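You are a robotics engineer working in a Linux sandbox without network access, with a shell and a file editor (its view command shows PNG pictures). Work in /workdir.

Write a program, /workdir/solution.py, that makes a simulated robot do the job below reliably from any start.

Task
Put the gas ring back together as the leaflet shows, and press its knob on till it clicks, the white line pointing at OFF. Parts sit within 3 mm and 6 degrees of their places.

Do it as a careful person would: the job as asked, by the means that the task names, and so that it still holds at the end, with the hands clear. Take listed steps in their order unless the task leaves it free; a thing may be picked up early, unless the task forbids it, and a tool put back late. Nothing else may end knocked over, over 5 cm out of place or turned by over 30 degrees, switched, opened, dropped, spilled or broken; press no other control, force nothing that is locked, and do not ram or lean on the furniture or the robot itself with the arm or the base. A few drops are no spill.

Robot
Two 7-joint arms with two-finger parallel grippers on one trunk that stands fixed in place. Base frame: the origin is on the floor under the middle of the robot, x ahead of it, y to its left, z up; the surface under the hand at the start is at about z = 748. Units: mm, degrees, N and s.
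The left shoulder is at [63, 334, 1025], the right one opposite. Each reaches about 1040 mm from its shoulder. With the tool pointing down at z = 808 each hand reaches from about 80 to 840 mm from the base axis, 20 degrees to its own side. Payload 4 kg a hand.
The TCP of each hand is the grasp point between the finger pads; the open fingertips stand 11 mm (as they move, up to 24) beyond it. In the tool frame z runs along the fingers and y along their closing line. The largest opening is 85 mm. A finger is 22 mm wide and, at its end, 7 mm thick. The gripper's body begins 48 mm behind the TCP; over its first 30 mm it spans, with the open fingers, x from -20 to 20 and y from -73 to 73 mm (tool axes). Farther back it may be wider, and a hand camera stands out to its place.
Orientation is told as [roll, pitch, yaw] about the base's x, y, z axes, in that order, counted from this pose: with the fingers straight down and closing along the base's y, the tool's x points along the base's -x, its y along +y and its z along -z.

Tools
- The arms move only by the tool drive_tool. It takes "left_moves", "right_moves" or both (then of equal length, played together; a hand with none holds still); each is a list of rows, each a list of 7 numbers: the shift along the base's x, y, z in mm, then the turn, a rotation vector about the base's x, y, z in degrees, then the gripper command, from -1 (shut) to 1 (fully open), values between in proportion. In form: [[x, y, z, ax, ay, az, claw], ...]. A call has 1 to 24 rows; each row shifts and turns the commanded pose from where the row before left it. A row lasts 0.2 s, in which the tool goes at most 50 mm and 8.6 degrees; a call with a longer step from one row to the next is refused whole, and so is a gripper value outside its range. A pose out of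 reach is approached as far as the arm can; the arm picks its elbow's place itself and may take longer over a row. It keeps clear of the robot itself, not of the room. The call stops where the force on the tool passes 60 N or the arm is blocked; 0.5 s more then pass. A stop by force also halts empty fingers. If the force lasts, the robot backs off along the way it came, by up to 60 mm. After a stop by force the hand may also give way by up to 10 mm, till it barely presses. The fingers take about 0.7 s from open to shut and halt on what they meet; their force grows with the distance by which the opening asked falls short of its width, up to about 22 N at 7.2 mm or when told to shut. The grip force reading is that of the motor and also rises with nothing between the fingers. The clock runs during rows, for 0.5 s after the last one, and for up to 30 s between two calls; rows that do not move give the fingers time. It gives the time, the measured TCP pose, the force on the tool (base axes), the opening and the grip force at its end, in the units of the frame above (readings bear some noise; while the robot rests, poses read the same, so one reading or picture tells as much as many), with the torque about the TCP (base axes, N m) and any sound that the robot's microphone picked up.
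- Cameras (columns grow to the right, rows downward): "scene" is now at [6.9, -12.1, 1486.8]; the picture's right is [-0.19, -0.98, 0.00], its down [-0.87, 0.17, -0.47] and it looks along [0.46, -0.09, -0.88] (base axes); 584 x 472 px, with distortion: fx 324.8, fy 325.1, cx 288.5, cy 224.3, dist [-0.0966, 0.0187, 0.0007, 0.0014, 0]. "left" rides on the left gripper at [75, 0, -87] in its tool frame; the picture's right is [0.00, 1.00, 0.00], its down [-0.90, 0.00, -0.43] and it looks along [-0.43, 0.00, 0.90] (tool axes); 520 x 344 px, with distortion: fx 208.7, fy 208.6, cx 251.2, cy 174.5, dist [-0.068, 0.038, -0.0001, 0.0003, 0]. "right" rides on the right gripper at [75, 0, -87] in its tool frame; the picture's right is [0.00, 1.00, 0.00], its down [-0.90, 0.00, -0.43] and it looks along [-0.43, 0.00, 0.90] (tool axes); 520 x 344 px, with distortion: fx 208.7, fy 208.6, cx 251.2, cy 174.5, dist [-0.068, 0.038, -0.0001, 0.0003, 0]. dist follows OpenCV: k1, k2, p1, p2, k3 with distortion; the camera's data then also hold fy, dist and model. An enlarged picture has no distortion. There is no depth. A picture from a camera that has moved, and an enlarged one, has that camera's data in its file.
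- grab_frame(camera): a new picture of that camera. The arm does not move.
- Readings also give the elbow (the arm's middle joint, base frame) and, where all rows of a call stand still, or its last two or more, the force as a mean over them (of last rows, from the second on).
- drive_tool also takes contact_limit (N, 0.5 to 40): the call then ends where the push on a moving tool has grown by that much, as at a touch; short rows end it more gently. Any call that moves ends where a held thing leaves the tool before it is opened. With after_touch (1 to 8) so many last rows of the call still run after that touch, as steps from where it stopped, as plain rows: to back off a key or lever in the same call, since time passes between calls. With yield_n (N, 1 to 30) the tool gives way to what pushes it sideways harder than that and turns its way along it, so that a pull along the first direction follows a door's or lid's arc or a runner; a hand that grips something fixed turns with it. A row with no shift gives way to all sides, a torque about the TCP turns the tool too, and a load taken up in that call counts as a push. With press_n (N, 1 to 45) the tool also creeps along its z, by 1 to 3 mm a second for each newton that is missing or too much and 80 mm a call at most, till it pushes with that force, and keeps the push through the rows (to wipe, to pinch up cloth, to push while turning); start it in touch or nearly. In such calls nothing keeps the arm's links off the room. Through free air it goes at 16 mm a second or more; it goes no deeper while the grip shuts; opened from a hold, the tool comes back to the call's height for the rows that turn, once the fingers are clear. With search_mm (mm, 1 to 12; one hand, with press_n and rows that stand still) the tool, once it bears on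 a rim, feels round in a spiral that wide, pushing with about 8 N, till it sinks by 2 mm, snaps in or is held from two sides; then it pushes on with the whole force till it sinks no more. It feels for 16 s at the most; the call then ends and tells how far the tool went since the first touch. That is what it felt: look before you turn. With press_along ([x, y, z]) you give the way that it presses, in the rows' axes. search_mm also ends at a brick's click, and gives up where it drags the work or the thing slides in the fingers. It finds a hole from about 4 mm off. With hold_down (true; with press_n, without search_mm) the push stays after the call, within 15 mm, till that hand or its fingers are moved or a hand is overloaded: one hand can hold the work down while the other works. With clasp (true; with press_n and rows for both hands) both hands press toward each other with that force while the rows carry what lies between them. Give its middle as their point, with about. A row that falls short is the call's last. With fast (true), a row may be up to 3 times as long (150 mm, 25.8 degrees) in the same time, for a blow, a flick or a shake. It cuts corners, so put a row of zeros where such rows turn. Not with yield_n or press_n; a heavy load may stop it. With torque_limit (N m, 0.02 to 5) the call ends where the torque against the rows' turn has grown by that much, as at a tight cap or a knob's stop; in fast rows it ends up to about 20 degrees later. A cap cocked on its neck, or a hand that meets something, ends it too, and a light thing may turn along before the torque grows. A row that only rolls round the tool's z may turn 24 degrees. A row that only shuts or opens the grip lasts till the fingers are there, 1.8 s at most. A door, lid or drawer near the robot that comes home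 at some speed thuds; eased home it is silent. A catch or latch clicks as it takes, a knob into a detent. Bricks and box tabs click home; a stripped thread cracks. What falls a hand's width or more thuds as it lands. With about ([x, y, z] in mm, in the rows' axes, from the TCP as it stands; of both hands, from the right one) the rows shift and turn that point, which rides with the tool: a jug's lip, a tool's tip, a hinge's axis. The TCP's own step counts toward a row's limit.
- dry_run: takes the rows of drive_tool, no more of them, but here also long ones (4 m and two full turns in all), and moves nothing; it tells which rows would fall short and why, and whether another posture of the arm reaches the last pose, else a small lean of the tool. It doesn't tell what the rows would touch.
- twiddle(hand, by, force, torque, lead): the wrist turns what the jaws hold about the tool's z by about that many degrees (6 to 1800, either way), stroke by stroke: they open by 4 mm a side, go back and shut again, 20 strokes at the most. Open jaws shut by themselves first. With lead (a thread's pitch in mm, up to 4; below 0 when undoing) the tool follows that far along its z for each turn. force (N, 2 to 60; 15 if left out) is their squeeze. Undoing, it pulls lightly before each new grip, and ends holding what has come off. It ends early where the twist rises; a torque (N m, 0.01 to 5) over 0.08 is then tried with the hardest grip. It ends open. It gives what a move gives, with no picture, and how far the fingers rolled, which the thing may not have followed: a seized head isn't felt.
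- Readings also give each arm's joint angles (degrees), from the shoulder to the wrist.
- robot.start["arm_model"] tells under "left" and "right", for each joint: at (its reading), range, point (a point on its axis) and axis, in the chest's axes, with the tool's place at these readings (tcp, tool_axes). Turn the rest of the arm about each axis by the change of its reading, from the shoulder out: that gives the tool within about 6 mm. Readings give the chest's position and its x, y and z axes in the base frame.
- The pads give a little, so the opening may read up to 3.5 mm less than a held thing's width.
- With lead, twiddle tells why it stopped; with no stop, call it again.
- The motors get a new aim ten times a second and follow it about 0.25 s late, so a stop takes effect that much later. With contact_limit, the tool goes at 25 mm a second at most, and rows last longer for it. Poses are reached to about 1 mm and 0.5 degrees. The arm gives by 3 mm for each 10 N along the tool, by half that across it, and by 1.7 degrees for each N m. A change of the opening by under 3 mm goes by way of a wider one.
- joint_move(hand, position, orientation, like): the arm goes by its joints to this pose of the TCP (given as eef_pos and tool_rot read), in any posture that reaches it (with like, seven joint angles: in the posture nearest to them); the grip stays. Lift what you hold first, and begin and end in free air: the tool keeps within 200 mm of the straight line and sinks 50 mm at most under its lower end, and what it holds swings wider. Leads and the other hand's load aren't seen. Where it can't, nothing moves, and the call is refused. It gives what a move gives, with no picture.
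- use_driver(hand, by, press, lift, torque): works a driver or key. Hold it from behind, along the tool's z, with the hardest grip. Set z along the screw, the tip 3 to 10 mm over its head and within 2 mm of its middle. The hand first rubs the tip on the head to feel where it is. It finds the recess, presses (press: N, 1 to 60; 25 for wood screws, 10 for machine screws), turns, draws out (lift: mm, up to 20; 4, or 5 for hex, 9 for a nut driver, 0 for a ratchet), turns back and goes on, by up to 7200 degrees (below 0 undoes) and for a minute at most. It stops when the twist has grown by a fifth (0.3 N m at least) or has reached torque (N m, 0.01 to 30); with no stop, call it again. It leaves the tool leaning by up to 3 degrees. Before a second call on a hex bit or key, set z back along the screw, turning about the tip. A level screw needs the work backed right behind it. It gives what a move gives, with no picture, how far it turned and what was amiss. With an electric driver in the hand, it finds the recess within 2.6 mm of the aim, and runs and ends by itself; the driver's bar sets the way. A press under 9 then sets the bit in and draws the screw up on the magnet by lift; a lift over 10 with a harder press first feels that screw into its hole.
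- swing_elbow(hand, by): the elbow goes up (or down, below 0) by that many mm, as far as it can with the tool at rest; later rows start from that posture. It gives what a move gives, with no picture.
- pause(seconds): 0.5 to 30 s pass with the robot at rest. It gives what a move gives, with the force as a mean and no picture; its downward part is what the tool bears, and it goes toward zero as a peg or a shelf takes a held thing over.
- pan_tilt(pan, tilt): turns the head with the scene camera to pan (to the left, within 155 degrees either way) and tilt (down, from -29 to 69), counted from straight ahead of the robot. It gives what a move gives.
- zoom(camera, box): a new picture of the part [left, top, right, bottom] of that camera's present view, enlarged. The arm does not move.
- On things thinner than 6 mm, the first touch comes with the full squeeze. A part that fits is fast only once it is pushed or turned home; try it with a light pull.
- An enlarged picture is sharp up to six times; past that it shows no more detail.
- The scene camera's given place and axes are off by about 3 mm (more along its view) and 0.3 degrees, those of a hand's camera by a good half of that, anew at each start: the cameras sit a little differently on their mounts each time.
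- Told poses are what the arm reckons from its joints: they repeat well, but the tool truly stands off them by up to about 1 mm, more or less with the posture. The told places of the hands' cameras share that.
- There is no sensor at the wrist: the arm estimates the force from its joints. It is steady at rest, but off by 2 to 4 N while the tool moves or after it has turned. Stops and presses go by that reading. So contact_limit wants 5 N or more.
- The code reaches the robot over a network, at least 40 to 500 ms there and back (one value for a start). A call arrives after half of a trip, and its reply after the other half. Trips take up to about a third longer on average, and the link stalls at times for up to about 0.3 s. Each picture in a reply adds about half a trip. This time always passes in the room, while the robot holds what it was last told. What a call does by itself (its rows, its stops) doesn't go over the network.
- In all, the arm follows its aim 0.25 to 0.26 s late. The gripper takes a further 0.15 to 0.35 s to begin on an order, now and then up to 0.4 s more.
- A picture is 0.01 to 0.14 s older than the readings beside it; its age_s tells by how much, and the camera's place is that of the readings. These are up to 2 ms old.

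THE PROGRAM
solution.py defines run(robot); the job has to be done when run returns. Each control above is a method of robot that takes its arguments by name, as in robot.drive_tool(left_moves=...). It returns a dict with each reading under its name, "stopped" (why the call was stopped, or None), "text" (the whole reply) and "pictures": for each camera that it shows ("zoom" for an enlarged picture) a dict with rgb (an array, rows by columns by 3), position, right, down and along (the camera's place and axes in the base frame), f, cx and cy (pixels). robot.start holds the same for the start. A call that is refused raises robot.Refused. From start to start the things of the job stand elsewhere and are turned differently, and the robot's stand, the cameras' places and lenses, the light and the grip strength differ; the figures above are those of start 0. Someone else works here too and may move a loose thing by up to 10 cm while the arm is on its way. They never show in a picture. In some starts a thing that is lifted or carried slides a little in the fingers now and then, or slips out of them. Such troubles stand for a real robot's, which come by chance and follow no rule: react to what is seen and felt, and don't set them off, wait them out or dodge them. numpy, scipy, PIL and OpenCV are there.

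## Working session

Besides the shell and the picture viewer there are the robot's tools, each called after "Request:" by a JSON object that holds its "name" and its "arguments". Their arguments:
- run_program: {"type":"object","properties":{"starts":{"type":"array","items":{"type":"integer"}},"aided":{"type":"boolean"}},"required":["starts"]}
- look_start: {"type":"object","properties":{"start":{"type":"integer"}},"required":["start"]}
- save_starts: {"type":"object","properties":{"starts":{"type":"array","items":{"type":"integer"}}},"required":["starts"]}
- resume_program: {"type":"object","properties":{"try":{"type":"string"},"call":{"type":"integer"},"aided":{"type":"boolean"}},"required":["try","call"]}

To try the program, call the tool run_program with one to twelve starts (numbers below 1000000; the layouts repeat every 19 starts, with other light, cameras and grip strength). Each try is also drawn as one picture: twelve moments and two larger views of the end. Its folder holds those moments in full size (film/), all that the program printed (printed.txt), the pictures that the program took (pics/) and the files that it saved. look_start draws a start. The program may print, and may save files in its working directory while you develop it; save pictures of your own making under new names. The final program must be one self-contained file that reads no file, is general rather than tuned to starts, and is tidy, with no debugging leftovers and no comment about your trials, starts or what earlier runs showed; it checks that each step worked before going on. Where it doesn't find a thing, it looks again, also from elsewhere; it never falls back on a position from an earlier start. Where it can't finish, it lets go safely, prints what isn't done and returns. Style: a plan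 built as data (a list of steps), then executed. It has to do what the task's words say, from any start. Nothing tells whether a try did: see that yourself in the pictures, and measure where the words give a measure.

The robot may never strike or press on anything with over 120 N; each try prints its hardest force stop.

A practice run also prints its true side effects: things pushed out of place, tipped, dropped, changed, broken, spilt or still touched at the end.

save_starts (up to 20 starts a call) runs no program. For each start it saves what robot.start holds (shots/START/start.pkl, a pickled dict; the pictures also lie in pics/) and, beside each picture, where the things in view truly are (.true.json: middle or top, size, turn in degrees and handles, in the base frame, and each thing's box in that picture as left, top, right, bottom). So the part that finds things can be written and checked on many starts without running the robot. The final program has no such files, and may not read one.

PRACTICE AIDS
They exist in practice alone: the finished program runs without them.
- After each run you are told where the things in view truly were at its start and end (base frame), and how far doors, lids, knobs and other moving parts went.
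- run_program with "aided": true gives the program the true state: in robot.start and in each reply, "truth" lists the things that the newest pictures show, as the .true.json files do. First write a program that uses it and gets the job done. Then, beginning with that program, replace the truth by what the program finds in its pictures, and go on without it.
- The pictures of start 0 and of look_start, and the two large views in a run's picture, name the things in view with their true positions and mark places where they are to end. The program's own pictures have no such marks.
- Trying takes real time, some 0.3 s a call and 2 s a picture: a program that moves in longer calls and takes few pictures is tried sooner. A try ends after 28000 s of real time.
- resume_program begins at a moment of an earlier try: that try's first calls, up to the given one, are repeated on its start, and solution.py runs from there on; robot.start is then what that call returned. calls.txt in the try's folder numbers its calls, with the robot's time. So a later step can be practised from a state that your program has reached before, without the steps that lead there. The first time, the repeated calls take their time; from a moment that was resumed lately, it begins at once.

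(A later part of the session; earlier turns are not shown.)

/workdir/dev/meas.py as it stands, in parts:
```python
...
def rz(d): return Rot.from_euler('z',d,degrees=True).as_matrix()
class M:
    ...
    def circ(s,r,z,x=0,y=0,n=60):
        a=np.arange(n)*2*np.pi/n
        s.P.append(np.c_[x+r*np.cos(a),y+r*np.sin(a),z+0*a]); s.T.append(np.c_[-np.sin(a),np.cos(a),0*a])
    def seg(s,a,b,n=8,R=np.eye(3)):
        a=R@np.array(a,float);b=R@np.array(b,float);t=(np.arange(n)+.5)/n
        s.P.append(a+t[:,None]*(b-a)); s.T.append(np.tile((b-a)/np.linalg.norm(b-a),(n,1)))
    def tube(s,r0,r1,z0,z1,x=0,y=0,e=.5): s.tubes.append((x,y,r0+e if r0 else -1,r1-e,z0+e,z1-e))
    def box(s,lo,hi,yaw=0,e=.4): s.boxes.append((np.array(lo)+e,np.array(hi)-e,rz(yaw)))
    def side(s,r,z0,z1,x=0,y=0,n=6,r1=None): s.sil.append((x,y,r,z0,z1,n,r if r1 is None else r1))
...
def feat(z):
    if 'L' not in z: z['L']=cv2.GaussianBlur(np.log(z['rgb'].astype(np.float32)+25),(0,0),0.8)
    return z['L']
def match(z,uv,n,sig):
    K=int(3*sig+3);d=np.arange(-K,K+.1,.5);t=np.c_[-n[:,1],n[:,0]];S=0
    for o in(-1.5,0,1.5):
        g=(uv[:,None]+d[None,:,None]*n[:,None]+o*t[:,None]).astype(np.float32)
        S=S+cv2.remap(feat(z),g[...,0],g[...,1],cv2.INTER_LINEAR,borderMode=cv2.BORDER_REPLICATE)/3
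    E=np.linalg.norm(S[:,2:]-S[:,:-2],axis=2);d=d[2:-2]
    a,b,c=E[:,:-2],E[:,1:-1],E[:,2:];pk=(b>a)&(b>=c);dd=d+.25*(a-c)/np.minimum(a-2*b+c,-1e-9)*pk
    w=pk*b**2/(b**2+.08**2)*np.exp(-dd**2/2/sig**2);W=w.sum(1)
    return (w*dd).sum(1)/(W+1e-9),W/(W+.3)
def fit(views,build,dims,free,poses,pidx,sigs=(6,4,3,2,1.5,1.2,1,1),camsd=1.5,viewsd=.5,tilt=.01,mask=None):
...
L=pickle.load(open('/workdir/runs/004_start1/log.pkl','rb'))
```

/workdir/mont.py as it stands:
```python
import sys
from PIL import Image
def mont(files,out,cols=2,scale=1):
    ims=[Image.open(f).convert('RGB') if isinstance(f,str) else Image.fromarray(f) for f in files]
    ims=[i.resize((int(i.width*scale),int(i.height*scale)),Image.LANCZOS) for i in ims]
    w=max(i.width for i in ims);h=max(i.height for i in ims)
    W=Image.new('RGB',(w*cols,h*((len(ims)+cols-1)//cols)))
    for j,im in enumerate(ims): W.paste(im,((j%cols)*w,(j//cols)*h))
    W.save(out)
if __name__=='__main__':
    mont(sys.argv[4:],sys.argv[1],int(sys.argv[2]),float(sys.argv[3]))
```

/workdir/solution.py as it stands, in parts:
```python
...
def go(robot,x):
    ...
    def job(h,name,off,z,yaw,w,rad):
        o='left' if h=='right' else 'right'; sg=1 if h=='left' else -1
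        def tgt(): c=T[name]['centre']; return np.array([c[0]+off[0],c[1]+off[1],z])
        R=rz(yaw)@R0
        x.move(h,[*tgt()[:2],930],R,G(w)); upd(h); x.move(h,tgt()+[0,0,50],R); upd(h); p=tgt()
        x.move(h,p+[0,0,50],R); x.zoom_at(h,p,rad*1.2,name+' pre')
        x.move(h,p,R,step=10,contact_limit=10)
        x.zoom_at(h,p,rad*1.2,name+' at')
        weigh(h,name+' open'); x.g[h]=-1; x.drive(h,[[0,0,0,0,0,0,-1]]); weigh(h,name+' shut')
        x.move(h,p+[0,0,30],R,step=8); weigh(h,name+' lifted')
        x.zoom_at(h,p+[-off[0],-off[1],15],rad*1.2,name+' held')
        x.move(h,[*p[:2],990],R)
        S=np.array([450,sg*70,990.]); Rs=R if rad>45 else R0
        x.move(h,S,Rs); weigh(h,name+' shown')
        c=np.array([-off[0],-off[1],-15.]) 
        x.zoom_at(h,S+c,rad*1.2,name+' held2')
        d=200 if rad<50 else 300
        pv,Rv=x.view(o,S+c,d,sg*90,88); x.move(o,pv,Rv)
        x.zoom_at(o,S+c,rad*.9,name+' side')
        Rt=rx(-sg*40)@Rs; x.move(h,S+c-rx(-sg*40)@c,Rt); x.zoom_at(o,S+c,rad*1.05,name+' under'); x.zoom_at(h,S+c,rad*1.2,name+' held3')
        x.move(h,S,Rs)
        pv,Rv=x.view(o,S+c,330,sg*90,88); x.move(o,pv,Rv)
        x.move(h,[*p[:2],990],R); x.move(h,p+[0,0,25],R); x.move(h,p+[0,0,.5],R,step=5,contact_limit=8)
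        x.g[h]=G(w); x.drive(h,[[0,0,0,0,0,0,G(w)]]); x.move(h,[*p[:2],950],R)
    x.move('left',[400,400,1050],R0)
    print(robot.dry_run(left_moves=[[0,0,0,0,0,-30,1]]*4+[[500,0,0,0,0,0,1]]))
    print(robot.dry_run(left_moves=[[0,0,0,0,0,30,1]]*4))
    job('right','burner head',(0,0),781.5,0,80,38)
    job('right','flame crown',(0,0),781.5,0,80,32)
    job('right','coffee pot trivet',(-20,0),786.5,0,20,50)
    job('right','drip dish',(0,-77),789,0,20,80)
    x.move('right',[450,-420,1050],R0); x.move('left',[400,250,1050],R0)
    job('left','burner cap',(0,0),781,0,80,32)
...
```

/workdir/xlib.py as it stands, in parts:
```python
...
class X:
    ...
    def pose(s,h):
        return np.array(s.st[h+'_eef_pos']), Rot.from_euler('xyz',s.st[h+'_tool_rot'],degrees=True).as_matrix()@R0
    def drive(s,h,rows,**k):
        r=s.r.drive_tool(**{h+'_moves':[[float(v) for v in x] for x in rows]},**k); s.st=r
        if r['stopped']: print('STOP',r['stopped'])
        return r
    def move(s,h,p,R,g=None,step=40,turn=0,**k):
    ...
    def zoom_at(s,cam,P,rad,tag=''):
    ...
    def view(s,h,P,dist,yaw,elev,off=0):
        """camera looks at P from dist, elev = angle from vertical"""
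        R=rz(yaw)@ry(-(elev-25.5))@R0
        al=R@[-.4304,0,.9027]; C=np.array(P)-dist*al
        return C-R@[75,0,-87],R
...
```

View /workdir/pics/a.png

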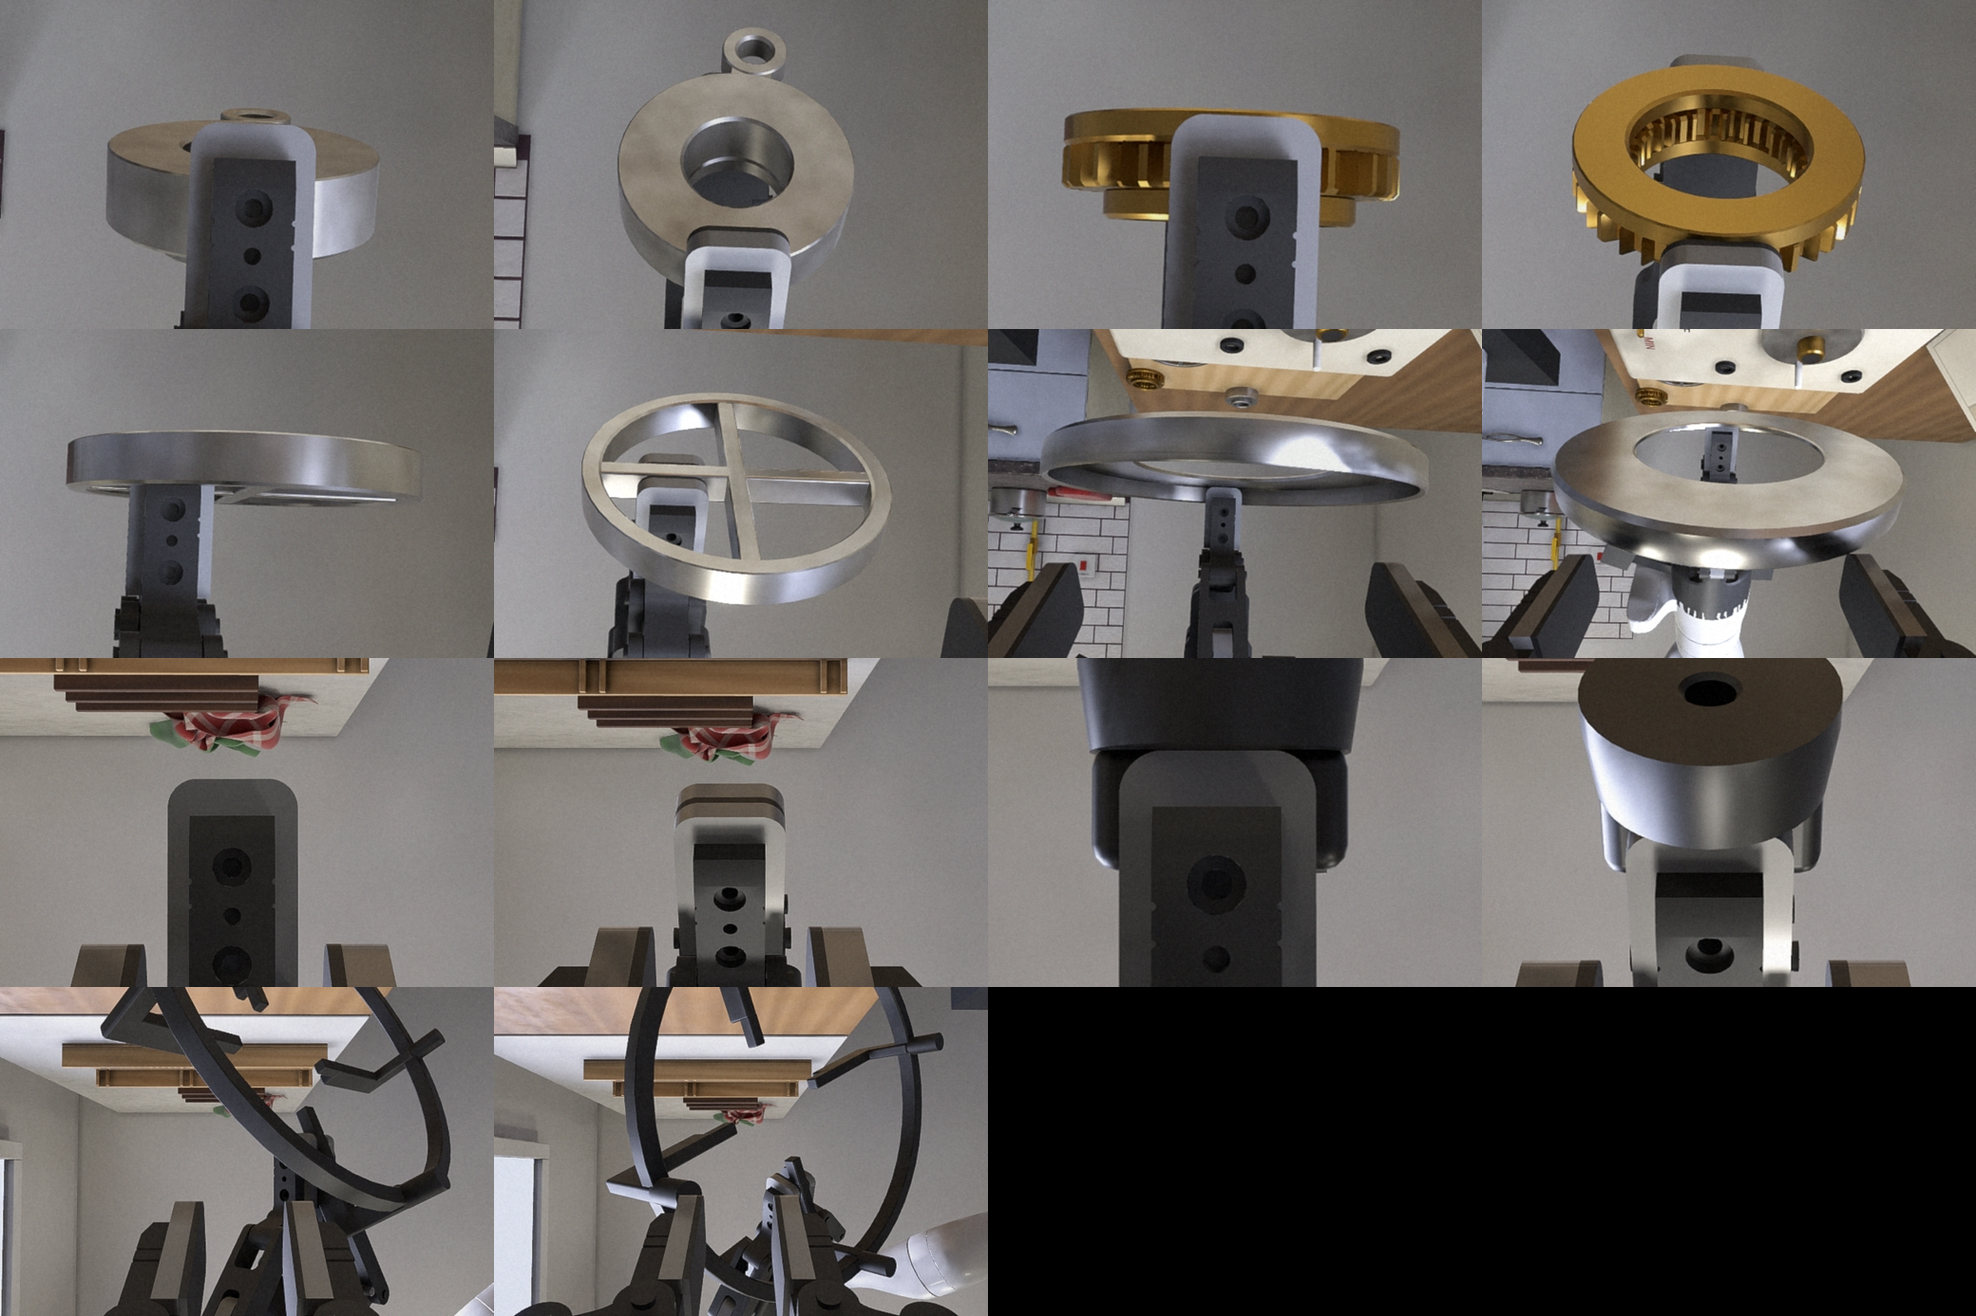

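View /workdir/pics/b.png

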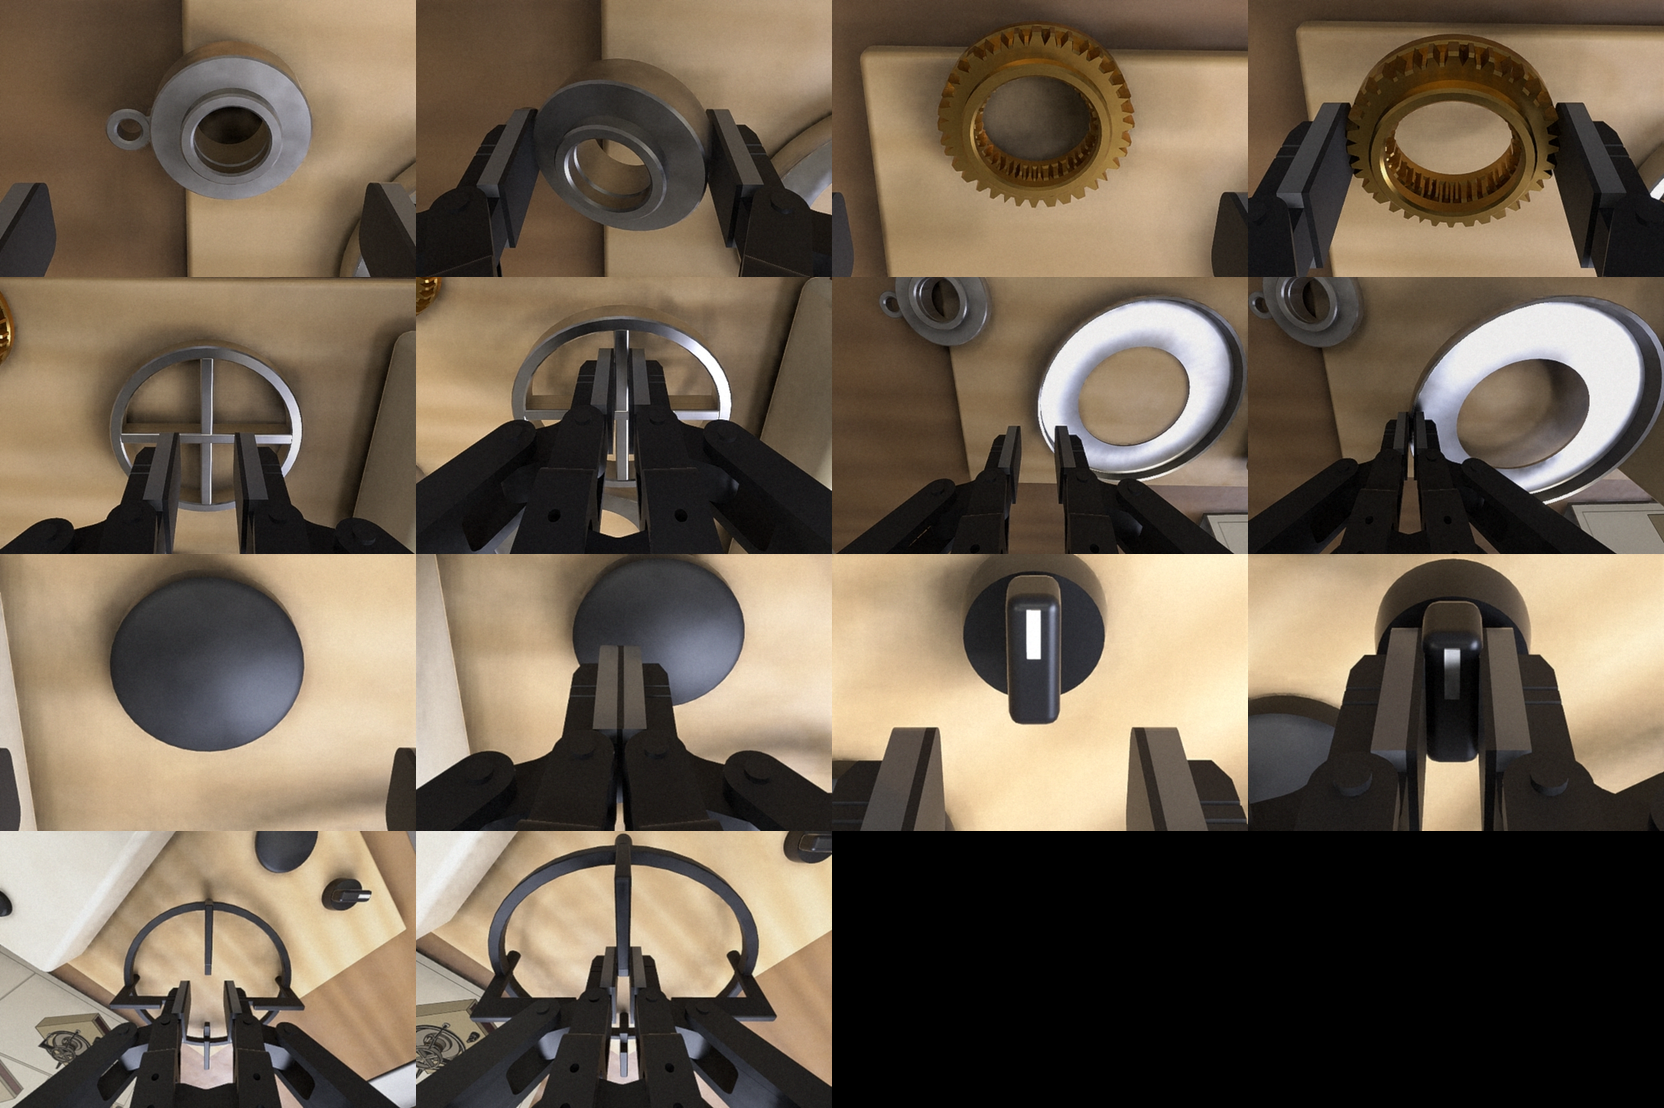

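```bash
cd /workdir/dev && python3 - <<'E'
s=open('meas.py').read()
s=s.replace("cv2.GaussianBlur(np.log(z['rgb'].astype(np.float32)+25),(0,0),0.8)","cv2.GaussianBlur(z['rgb'].astype(np.float32),(0,0),0.7)")
s=s.replace("E=np.linalg.norm(S[:,2:]-S[:,:-2],axis=2);d=d[2:-2]","E=np.linalg.norm(S[:,2:]-S[:,:-2],axis=2);d=d[2:-2];lum=S[:,2:-2].mean(2)+25")
s=s.replace("w=pk*b**2/(b**2+.08**2)","b=b/lum;w=pk*b**2/(b**2+.08**2)")
s+="L5=pickle.load(open('/workdir/runs/005_start1/log.pkl','rb'))\n"
open('meas.py','w').write(s)
E
cat > m5.py <<'E'
from meas import *
def support(d):
    m=M();w=d['w']
    for r in('ro','ri'):
        for z in('z0','z1'): m.circ(d[r],d[z],n=90)
    m.tube(d['ri'],d['ro'],d['z0'],d['z1'])
    for k in range(4):
        R=rz(90*k);o=d['o'];li=d['li']
        m.box([d['tip'],-w,d['zb']],[o,w,d['zs']],90*k);m.box([d['st'],-w,d['zb']],[o,w,d['zt']],90*k);m.box([li,-w,d['z1']],[o,w,d['zt']],90*k)
        pl=[(o,d['z1']+2),(o,d['zt']),(d['st'],d['zt']),(d['st'],d['zs']),(d['tip'],d['zs']),(d['tip'],d['zb']),(li,d['zb']),(li,d['z1']+2)]
        for (a,b),n in zip(zip(pl,pl[1:]),(10,14,3,5,3,14,8)):
            for y in(-w,w): m.seg([a[0],y,a[1]],[b[0],y,b[1]],n,R)
        for a in pl[1:-2]: m.seg([a[0],-w,a[1]],[a[0],w,a[1]],3,R)
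        c=R@[d['fx'],0,0];m.side(d['fr'],1,d['z0'],c[0],c[1],5);m.circ(d['fr']-.3,.5,c[0],c[1],12);m.tube(0,d['fr'],0,d['z0'],c[0],c[1])
    return m
d=dict(w=3,ro=102,ri=94,z0=14,z1=22,o=102,li=94,tip=36,st=49,zb=48,zs=55,zt=62,fx=98,fr=4.5)
V=L[20:24]+[z for z in L5 if z['tag'] in('pan support pre',)]
d,ps,i1=fit(V,support,d,d.keys(),[[554.5,159,760,0,0,44]],[0]*5,sigs=(4,3,2,2,1.5,1.2,1,1,.8,.8,.8))
def knob(d):
    m=M();m.circ(d['r'],0);m.circ(d['r1'],d['h1']);m.side(d['r'],0,d['h1'],r1=d['r1']);m.tube(0,d['r1'],0,d['h1'])
    l,w,h=d['l'],d['w'],d['h'];m.box([-l,-w,0],[l,w,h],e=1)
    e=.6
    for y in(-1,1):
        m.seg([-l+2,y*(w-e),h-e],[l-2,y*(w-e),h-e],12);m.seg([y*(l-e),-w+2,h-e],[y*(l-e),w-2,h-e],4)
        for x in(-1,1): m.seg([x*(l-e),y*(w-e),d['h1']+2],[x*(l-e),y*(w-e),h-2],5)
        m.seg([d['a'],y*d['lw'],h+.1],[d['b'],y*d['lw'],h+.1],10)
    for x in'ab': m.seg([d[x],-d['lw'],h+.1],[d[x],d['lw'],h+.1],4)
    return m
d=dict(r=17,r1=15.5,h1=14,l=15.5,w=5.5,h=28,a=2.5,b=13.5,lw=1.5)
d,ps,i2=fit(L[16:20]+[z for z in L5 if z['tag'] in('gas knob pre',)],knob,d,d.keys(),[[377,183.5,760,0,0,135]],[0]*5,sigs=(10,8,6,4,3,2,2,1.5,1.2,1,1))
def cap(d):
    m=M();m.circ(d['r'],0.4);m.circ(d['r1'],d['h1']);m.tube(0,d['r'],0,d['h1']);m.side(d['r'],0,d['h1'],r1=d['r1'],n=3)
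    return m
d=dict(r=28.5,r1=28.5,h1=8)
d,ps,i3=fit(L[13:16]+[z for z in L5 if z['tag'] in('burner cap pre',)],cap,d,d.keys(),[[391.5,81,760,0,0,135]],[0]*4,sigs=(10,8,6,4,3,2,2,1.5,1.2,1,1))
c=lambda im:im[:, 170:870]
mont([c(i1[0]),c(i1[1]),c(i1[3]),c(i2[0]),c(i2[2]),c(i3[1])],'../pics/a.png',3,.9)
E
time python3 m5.py
```

```text
{'w': 3.26, 'ro': 102.23, 'ri': 94.75, 'z0': 18.1, 'z1': 27.36, 'o': 102.94, 'li': 92.81, 'tip': 34.54, 'st': 50.05, 'zb': 47.56, 'zs': 54.58, 'zt': 62.68, 'fx': 98.57, 'fr': 5.43}
pose [[554.2  158.65 757.93   0.     0.    44.05]] cam [ 0.96 -0.66  0.7   0.22 -0.24 -0.02] dv [0.13 0.2  0.32 0.02 0.02 0.02] conf [0.7, 0.68, 0.71, 0.7, 0.66]
{'r': 16.89, 'r1': 15.58, 'h1': 14.3, 'l': 13.93, 'w': 5.08, 'h': 28.49, 'a': 1.89, 'b': 12.64, 'lw': 2.03}
pose [[376.29 184.68 758.34   0.    -0.   130.91]] cam [ 0.82 -0.92  1.12  0.23 -0.2   0.05] dv [0.23 0.15 0.29 0.02 0.04 0.01] conf [0.6, 0.52, 0.6, 0.57, 0.58]
{'r': 28.52, 'r1': 28.72, 'h1': 9.1}
pose [[391.08  81.82 758.43  -0.    -0.   135.  ]] cam [ 1.22  0.24  0.36 -0.06  0.1  -0.07] dv [0.34 0.08 0.28 0.01 0.01 0.01] conf [0.72, 0.7, 0.72, 0.68]
real	0m6.081s
user	0m7.756s
sys	0m0.244s
```

View /workdir/pics/a.png

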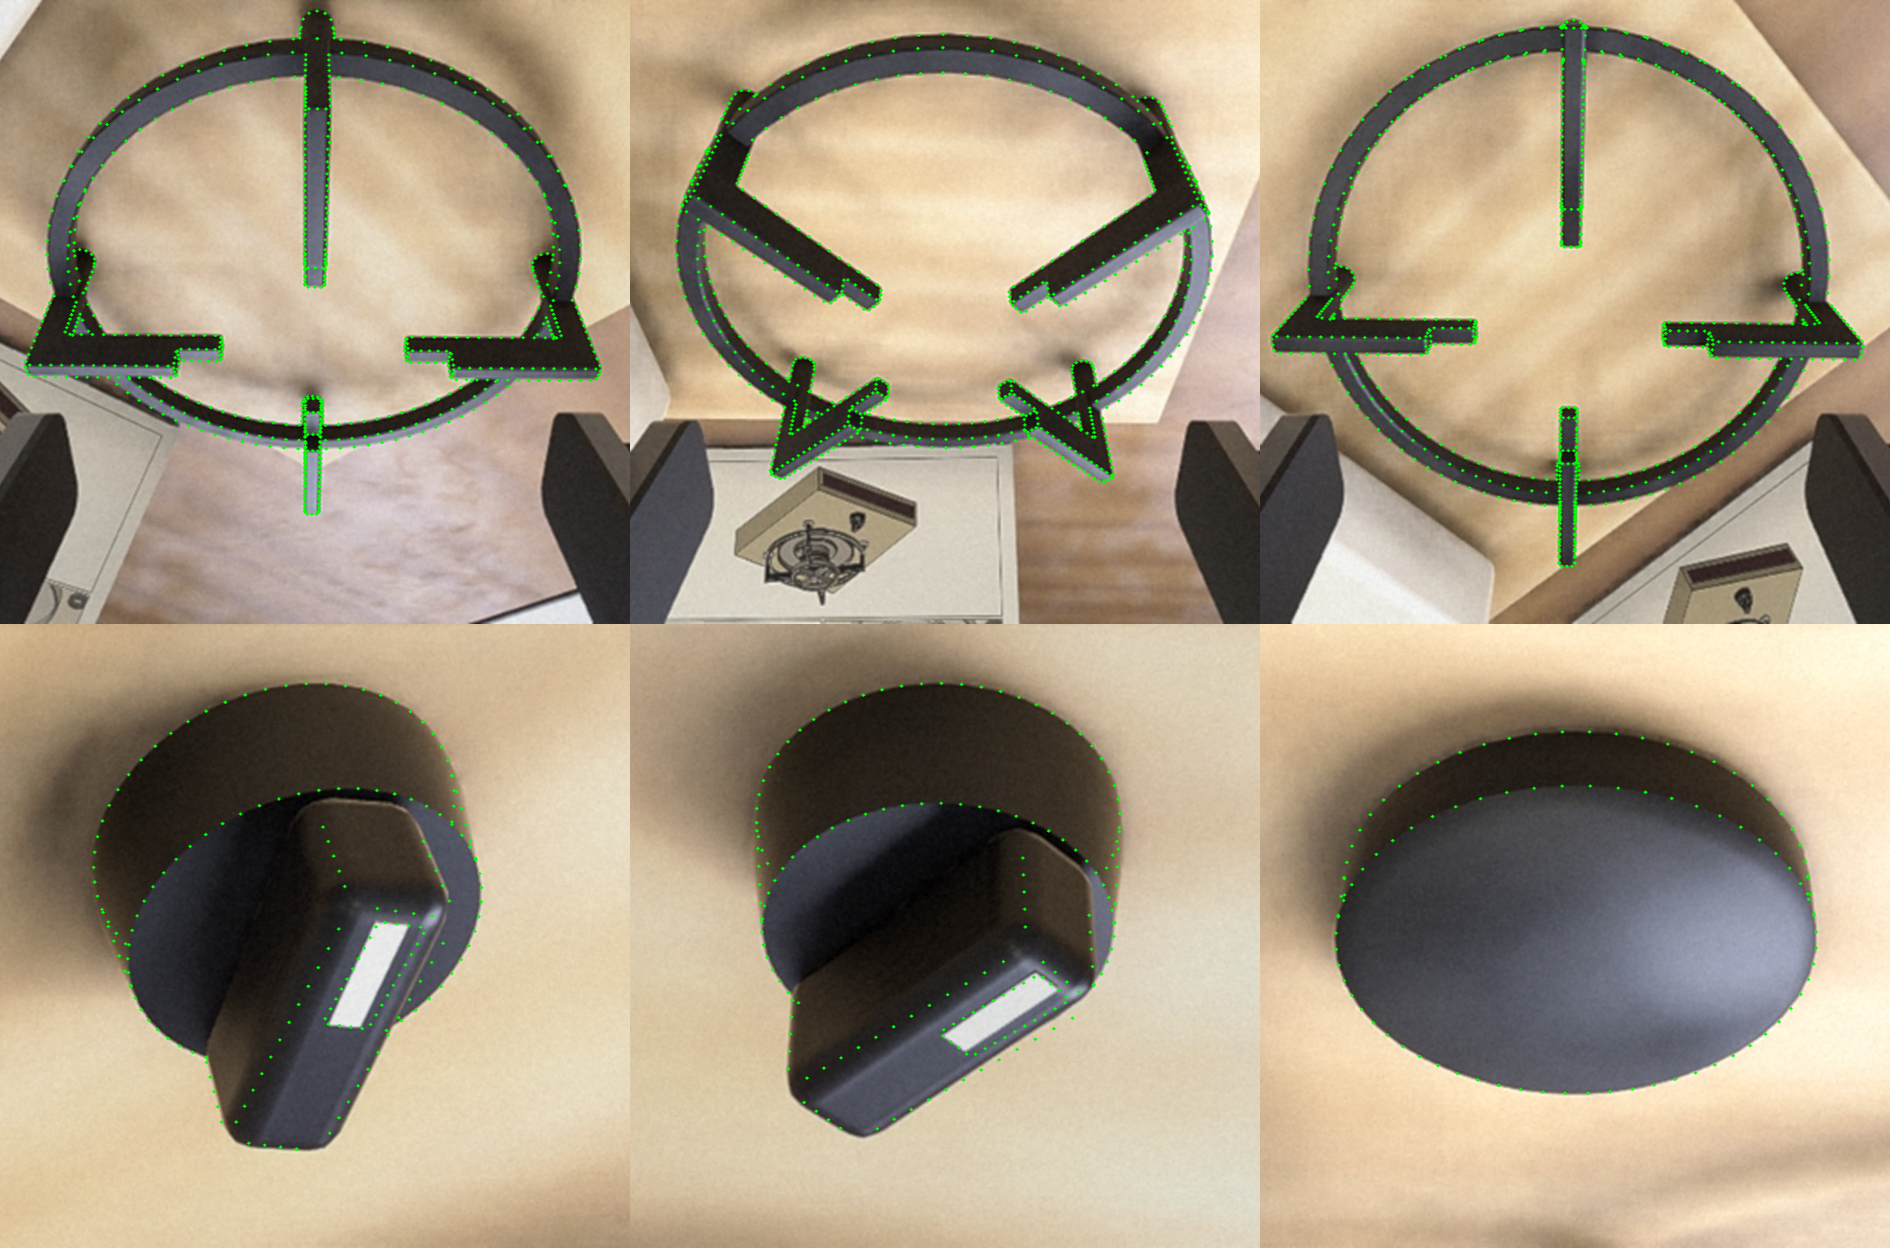

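```bash
cd /workdir/dev && cat > m6.py <<'E'
from meas import *
R0=np.diag([-1.,1,-1]);np.set_printoptions(precision=2,suppress=True,linewidth=150)
A=[]
for i in range(19):
    s=pickle.load(open(f'../shots/{i}/start.pkl','rb'));row=[]
    for h in('left','right'):
        c=s['pictures'][h];R=np.array(s['arm_model'][h]['tool_axes']).T;p=np.array(s[h+'_eef_pos'])
        Mx=np.array([c['right'],c['down'],c['along']])@R
        row+=[*((c['position']-p)@R),np.degrees(np.arctan2(-Mx[2,0],Mx[2,2])),np.degrees(Mx[2,1]),np.degrees(Mx[0,0])]
    A.append(row)
    if i<6: print(i,np.array(row),c['f'],c['cx'],c['cy'],s['pictures']['left']['f'],s['pictures']['scene']['f'],s['left_grip_width'],s['right_grip_width'])
print(np.mean(A,0),np.std(A,0))
for z in L[10:13]+L[20:24]:
    h=z['cam'];R=Rot.from_euler('xyz',z['st'][h+'_tool_rot'],degrees=True).as_matrix()@R0;print(h,(z['position']-z['st'][h+'_eef_pos'])@R)
im=L[31]['rgb'][190:,:];im=(255*(im/255.)**.6).astype(np.uint8)
mont([im],'../pics/a.png',1,3)
E
python3 m6.py
```

```text
0 [ 75.37  -0.7  -86.52  25.47  -0.02  -0.01  75.72  -0.41 -88.37  25.48  -0.04  -0.02] 208.7 251.2 174.5 208.7 324.8 85.2 85.2
1 [ 74.86   0.45 -86.46  25.46  -0.09  -0.06  74.56   0.39 -88.52  25.45  -0.1   -0.06] 208.7 251.2 174.5 208.7 278.6 85.2 85.2
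2 [ 74.63   0.32 -86.58  25.5   -0.02  -0.02  74.55  -0.17 -88.04  25.5   -0.02  -0.02] 208.7 251.2 174.5 208.7 308.1 85.1 85.1
3 [ 75.56   0.47 -86.54  25.53   0.01   0.01  75.26   0.93 -88.53  25.51  -0.01  -0.02] 208.7 251.2 174.5 208.7 321.2 85.1 85.1
4 [ 75.29  -0.64 -86.81  25.51   0.    -0.08  75.57  -0.28 -88.21  25.53  -0.02  -0.09] 208.7 251.2 174.5 208.7 335.0 85.1 85.1
5 [ 74.22  -0.26 -86.49  25.45   0.08   0.09  74.57  -0.27 -88.24  25.48   0.07   0.1 ] 208.7 251.2 174.5 208.7 275.1 85.3 85.3
[ 75.09  -0.13 -86.57  25.5    0.     0.02  75.1   -0.06 -88.26  25.5   -0.     0.02] [0.55 0.46 0.19 0.04 0.05 0.05 0.58 0.4  0.18 0.05 0.05 0.05]
right [ 74.28  -0.06 -87.73]
right [ 74.06   0.11 -89.04]
right [ 74.63   0.81 -88.29]
left [ 74.73   0.53 -86.09]
left [ 75.25   0.62 -86.5 ]
left [ 74.16   0.64 -86.01]
left [ 75.51   1.08 -86.61]
```

View /workdir/pics/a.png

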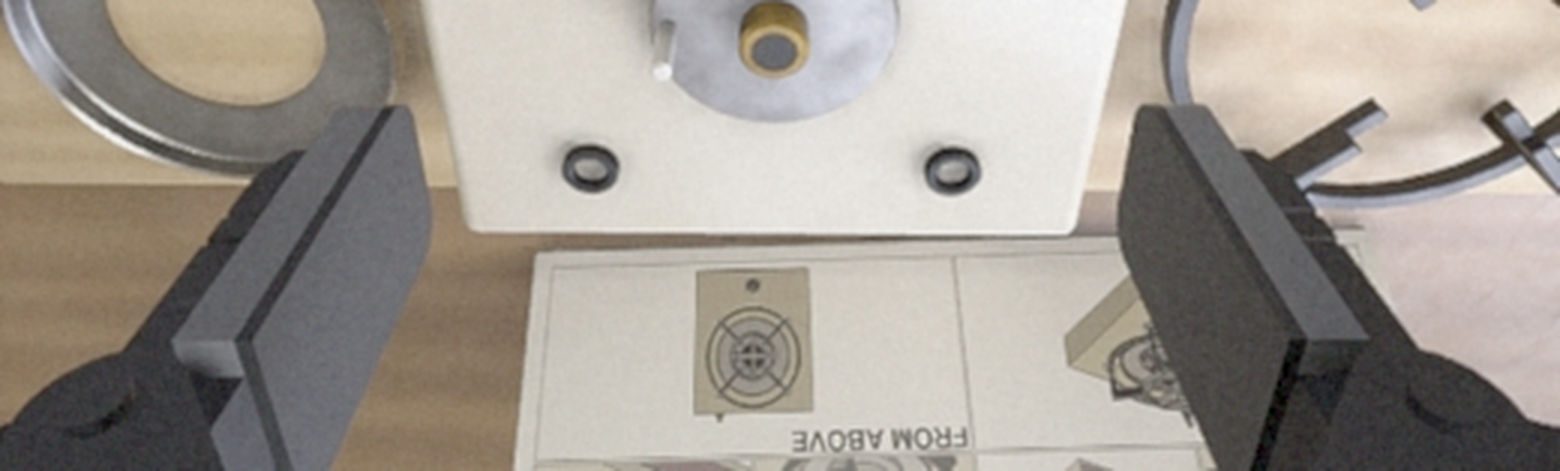

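```bash
cd /workdir; python3 - <<'E'
s=open('solution.py').read()
s=s[:s.index("    x.move('left',[400,400,1050],R0)")]
s=s.replace("Rs=R if rad>45 else R0","Rs=R")
s+='''
    np.set_printoptions(precision=2,suppress=True)
    x.move('left',[400,200,1000],rz(60)@R0); x.move('left',[450,100,930],rz(60)@R0)
    def rep(tag):
        z=x.zoom_at('left',[450,100,800],50,'t'); p,R=x.pose('left'); print(tag,'eef',p,x.st['left_tool_rot'],'cam',z['position'],'mount',(z['position']-p)@R)
    rep('0'); x.st=robot.pause(seconds=.5); rep('pause'); x.st=robot.pause(seconds=.5); rep('pause')
    for d in ([.3,0,0],[.3,0,0],[.3,0,0],[-.5,0,0],[-.5,0,0],[0,.5,0],[0,.5,0],[0,-1,0],[0,0,-1],[0,0,-1],[0,0,-10],[0,0,-10],[0,0,0],[0,0,20]):
        x.drive('left',[d+[0,0,0,1]]); rep(str(d))
    for d in ([.3,0,0],[.3,0,0],[0,0,.5],[0,0,-1]):
        x.drive('left',[[0,0,0]+d+[1]]); rep('rot'+str(d))
    job('left','pan support',(-47.7,49.4),823.5,44,85,105)
    job('left','burner cap',(0,0),781,90,80,32)
    S=np.array([450,70,990.]); x.move('left',S,rz(-90+180)@R0)
    pv,Rv=x.view('right',S+[0,0,50],330,90,88); x.move('right',pv,Rv)
    for g in (1,.33,-.8):
        x.g['left']=g; x.drive('left',[[0,0,0,0,0,0,g]]); x.zoom_at('right',S+[0,0,50],110,'hand side'); print(x.st['left_grip_width'])
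    x.move('left',S,R0); x.zoom_at('right',S+[0,0,50],130,'hand side')
'''
open('solution.py','w').write(s)
E
```

```text
(no output)
```

Request:
{"name": "run_program", "arguments": {"starts": [1], "aided": true}}

```text
start 1: the program ran to its end; ended at 106 s after 113 calls; force stops 0; side effects: none; picture: runs/006_start1/film.png
truly, at the start (base frame, mm): gas ring body middle [501.0, -101.0, 807.0], turned -91.0 degrees; drip dish middle [571.0, -337.0, 767.0], turned -91.0 degrees; burner head middle [495.0, -473.0, 771.0], turned -85.0 degrees; flame crown middle [342.0, -425.0, 768.0], turned 45.0 degrees; burner cap middle [392.0, 81.0, 765.0], turned 65.0 degrees; pan support middle [555.0, 158.0, 791.0], turned -91.0 degrees; coffee pot trivet middle [401.0, -308.0, 766.0], turned -91.0 degrees; gas knob middle [377.0, 184.0, 774.0], turned 45.0 degrees; beech pastry board middle [499.0, -101.0, 754.0], turned -91.0 degrees
truly, at the end (base frame, mm): gas ring body middle [501.0, -101.0, 807.0], turned -91.0 degrees; drip dish middle [571.0, -337.0, 767.0], turned -91.0 degrees; burner head middle [495.0, -473.0, 771.0], turned -85.0 degrees; flame crown middle [342.0, -425.0, 768.0], turned 45.0 degrees; burner cap middle [392.0, 81.0, 766.0], turned 65.0 degrees; pan support middle [556.0, 158.0, 791.0], turned -90.0 degrees; coffee pot trivet middle [401.0, -308.0, 766.0], turned -91.0 degrees; gas knob middle [377.0, 184.0, 774.0], turned 45.0 degrees; beech pastry board middle [499.0, -101.0, 754.0], turned -91.0 degrees; gas ring leaflet middle [806.0, -9.0, 881.0], turned -88.0 degrees
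 [-0.2  0.1  0. ] [ 0.1  0.1 -0.2] q [28.7, 22.3, -10.9, 102.1, 5.0, 56.2, 48.6] F [0.0, -1.3, -2.9] w 80.4
left t 63.7 err [0.5 0.5 0.2] [-0.2 -0.1 -0.2] q [29.7, 31.6, -9.6, 109.8, 7.8, 39.1, 46.2] F [-0.2, 0.3, -2.4] w 80.4
left t 64.6 err [ 0.1 -0.4  0.3] [-0.2 -0.1  0.3] q [29.9, 31.6, -9.4, 109.8, 7.7, 39.0, 45.7] F [-0.3, 0.6, -1.5] w 80.4
left t 67.4 err [-0.2  0.4 -0.7] [ 0.2 -0.   0. ] q [31.3, 37.7, -7.9, 111.8, 9.7, 31.3, 44.2] F [-0.3, -0.9, -0.4] w 80.4
burner cap open F [0.7, 0.6, -0.6] T [-0.01, 0.28, -0.14] w 80.4 gf 0.1
burner cap shut F [0.6, 0.6, -0.9] T [-0.09, 0.05, -0.17] w 56.9 gf 39.5
left t 74.1 err [-0.1 -0.2 -0.1] [ 0.1 -0.   0. ] q [30.4, 34.0, -9.1, 110.6, 8.9, 36.1, 44.8] F [0.3, 0.2, -2.9] w 56.9
burner cap lifted F [1.4, 0.6, -2.5] T [-0.12, 0.08, -0.26] w 56.9 gf 39.5
left t 77.4 err [-0.4  0.1  1. ] [-0.2  0.2 -0.1] q [28.0, 18.1, -11.3, 95.7, 3.5, 66.7, 49.9] F [0.4, -1.3, -2.0] w 56.9
left t 78.4 err [ 0.7  0.5 -1.2] [-0.2  0.  -0.1] q [26.4, 24.9, -10.4, 85.8, 4.5, 69.6, 52.7] F [0.1, -0.9, -1.9] w 56.9
burner cap shown F [0.1, -0.1, -1.6] T [-0.04, -0.04, -0.19] w 56.9 gf 39.6
right t 81.7 err [ 0.2 -0.1  0.1] [-0.3 -0.   0.2] q [18.7, 28.1, 18.3, 114.0, -79.2, 73.7, -41.3] F [4.3, 5.5, -1.0] w 85.2
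left t 83.5 err [-0.3 -0.6  0.8] [0.1 0.1 0.1] q [-16.8, 24.1, -33.0, 107.0, -35.6, 48.5, 100.3] F [-0.3, -0.4, -1.0] w 56.9
left t 85.4 err [ 0.6  0.5 -0.7] [-0.  -0.1  0. ] q [26.6, 25.0, -10.4, 85.6, 4.8, 69.7, 52.3] F [2.5, -0.7, -1.2] w 56.9
right t 87.0 err [ 0.4 -0.7  0.1] [ 0.2 -0.  -0.2] q [2.9, 29.1, 23.0, 112.6, -67.1, 87.1, -35.2] F [2.2, 5.7, -1.4] w 85.2
left t 88.2 err [-0.8 -0.3  0.6] [ 0.   0.1 -0.1] q [27.8, 18.2, -11.9, 95.7, 3.9, 66.6, 49.4] F [1.2, -1.4, -1.4] w 56.9
left t 90.5 err [1.7 0.6 1. ] [ 0.1 -0.   0. ] q [30.0, 34.6, -9.4, 110.6, 9.4, 35.6, 44.6] F [1.6, 0.0, -1.8] w 56.9
left t 92.3 err [-1.1  0.2 -0.4] [ 0.2 -0.   0. ] q [30.9, 37.6, -8.5, 111.9, 10.3, 31.4, 43.5] F [-2.2, -1.2, -0.1] w 56.9
left t 96.1 err [-0.2 -0.3 -0.8] [ 0.1 -0.   0. ] q [28.3, 20.9, -11.5, 100.2, 4.9, 59.5, 48.4] F [-2.3, -0.5, -0.3] w 79.9
left t 97.8 err [-0.4  0.2  0.9] [ 0.1 -0.   0. ] q [26.4, 24.9, -10.9, 85.5, 5.0, 70.1, 52.0] F [-0.8, -0.2, 0.3] w 79.9
right t 99.0 err [ 0.  -0.5  0.2] [ 0.1 -0.  -0.2] q [5.0, 22.3, 25.0, 107.8, -65.0, 91.2, -45.7] F [2.4, 4.9, -2.4] w 85.2
85.2
57.1
8.4
left t 106.2 err [ 0.   0.8 -0.1] [-0.1 -0.4 -0. ] q [12.5, 27.8, -32.7, 85.5, 15.6, 71.0, 132.8] F [-0.3, 1.1, 5.9] w 8.4
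```

```bash
cd /workdir; grep -v "^left t\|^right t" runs/006_start1/printed.txt | cut -c1-300; python3 -c "
import pickle
from mont import mont
L=pickle.load(open('runs/006_start1/log.pkl','rb'))
mont([z['rgb'] for z in L if z['tag'].split()[-1] in('side','under','held2')],'pics/a.png',4,0.9)
print([(z['f'],z['cx'],z['cy']) for z in L[-4:]])
"
```

```text
0 eef [450.3  99.1 930.4] [0.2, -0.4, 60.0] cam [ 412.5   34.3 1016. ] mount [ 74.42   0.64 -86.12]
pause eef [450.1  99.4 930.7] [0.1, -0.3, 60.0] cam [ 412.4   34.6 1016.4] mount [ 74.52   0.4  -86.09]
pause eef [450.1  99.4 930.6] [0.1, -0.3, 60.0] cam [ 412.4   34.7 1016.3] mount [ 74.43   0.45 -86.09]
[0.3, 0, 0] eef [450.1  99.4 930.6] [0.1, -0.3, 60.0] cam [ 412.4   34.6 1016.4] mount [ 74.52   0.4  -86.19]
[0.3, 0, 0] eef [451.3  99.2 930.5] [0.1, -0.3, 60.0] cam [ 413.5   34.4 1016.4] mount [ 74.57   0.49 -86.29]
[0.3, 0, 0] eef [451.2  99.2 930.5] [0.1, -0.3, 60.0] cam [ 413.4   34.4 1016.5] mount [ 74.57   0.49 -86.39]
[-0.5, 0, 0] eef [451.2  99.2 930.5] [0.1, -0.3, 60.0] cam [ 413.4   34.4 1016.5] mount [ 74.57   0.49 -86.39]
[-0.5, 0, 0] eef [449.9  99.2 930.5] [0.1, -0.4, 60.0] cam [ 412.4   34.7 1016.4] mount [ 74.01   0.38 -86.42]
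[0, 0.5, 0] eef [450.4 100.4 930.5] [0.1, -0.3, 60.0] cam [ 412.8   35.6 1016.4] mount [ 74.47   0.31 -86.29]
[0, 0.5, 0] eef [450.4 100.3 930.7] [0.1, -0.4, 60.0] cam [ 412.7   35.5 1016.5] mount [ 74.37   0.4  -86.32]
[0, -1, 0] eef [449.9  99.2 930.6] [0.1, -0.4, 60.0] cam [ 412.5   34.6 1016.5] mount [ 74.04   0.24 -86.42]
[0, 0, -1] eef [450.   99.5 929.3] [0.1, -0.4, 60.0] cam [ 412.4   34.7 1015.2] mount [ 74.32   0.31 -86.42]
[0, 0, -1] eef [450.1  99.4 928.3] [0.1, -0.4, 60.0] cam [ 412.5   34.7 1014.3] mount [ 74.23   0.36 -86.52]
[0, 0, -10] eef [450.2  99.2 918.9] [0.1, -0.3, 60.0] cam [ 412.7   34.5 1004.6] mount [ 74.33   0.28 -86.09]
[0, 0, -10] eef [449.7  99.6 908.5] [0.1, -0.4, 60.0] cam [412.5  34.7 994.6] mount [ 74.2   -0.08 -86.62]
[0, 0, 0] eef [449.9  99.5 908.9] [0.1, -0.3, 60.0] cam [412.6  34.7 994.8] mount [ 74.32   0.05 -86.29]
[0, 0, 20] eef [450.   99.5 928.6] [0.0, -0.3, 60.0] cam [ 412.2   34.7 1014.8] mount [ 74.57   0.34 -86.59]
rot[0.3, 0, 0] eef [450.1  99.7 928.5] [0.1, -0.3, 60.0] cam [ 412.4   34.8 1014.6] mount [ 74.6    0.35 -86.49]
rot[0.3, 0, 0] eef [450.2  99.6 928.4] [0.2, -0.8, 60.0] cam [ 412.5   34.3 1014. ] mount [ 74.2    0.3  -86.64]
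rot[0, 0, 0.5] eef [450.   99.5 928.4] [0.3, -0.8, 60.5] cam [ 412.9   33.4 1013.8] mount [ 74.6    0.19 -86.45]
rot[0, 0, -1] eef [450.1  99.6 928.4] [0.3, -0.8, 59.5] cam [ 411.7   34.2 1013.8] mount [ 74.64   0.35 -86.45]
pan support open F [-0.6, -0.6, 2.5] T [-0.1, 0.0, 0.23] w 85.2 gf 0.1
pan support shut F [-0.2, -0.9, 1.2] T [0.36, 0.09, -0.12] w 68.9 gf 39.5
pan support lifted F [-0.4, 2.0, -4.0] T [-0.02, 0.21, -0.1] w 68.9 gf 39.5
pan support shown F [-0.6, 0.0, -4.1] T [0.11, 0.1, -0.04] w 68.9 gf 39.6
burner cap open F [0.7, 0.6, -0.6] T [-0.01, 0.28, -0.14] w 80.4 gf 0.1
burner cap shut F [0.6, 0.6, -0.9] T [-0.09, 0.05, -0.17] w 56.9 gf 39.5
burner cap lifted F [1.4, 0.6, -2.5] T [-0.12, 0.08, -0.26] w 56.9 gf 39.5
burner cap shown F [0.1, -0.1, -1.6] T [-0.04, -0.04, -0.19] w 56.9 gf 39.6
85.2
57.1
8.4
[(513.1, 261.7, 175.7), (513.1, 259.2, 175.7), (513.1, 259.2, 175.7), (432.9, 260.4, 174.3)]
```

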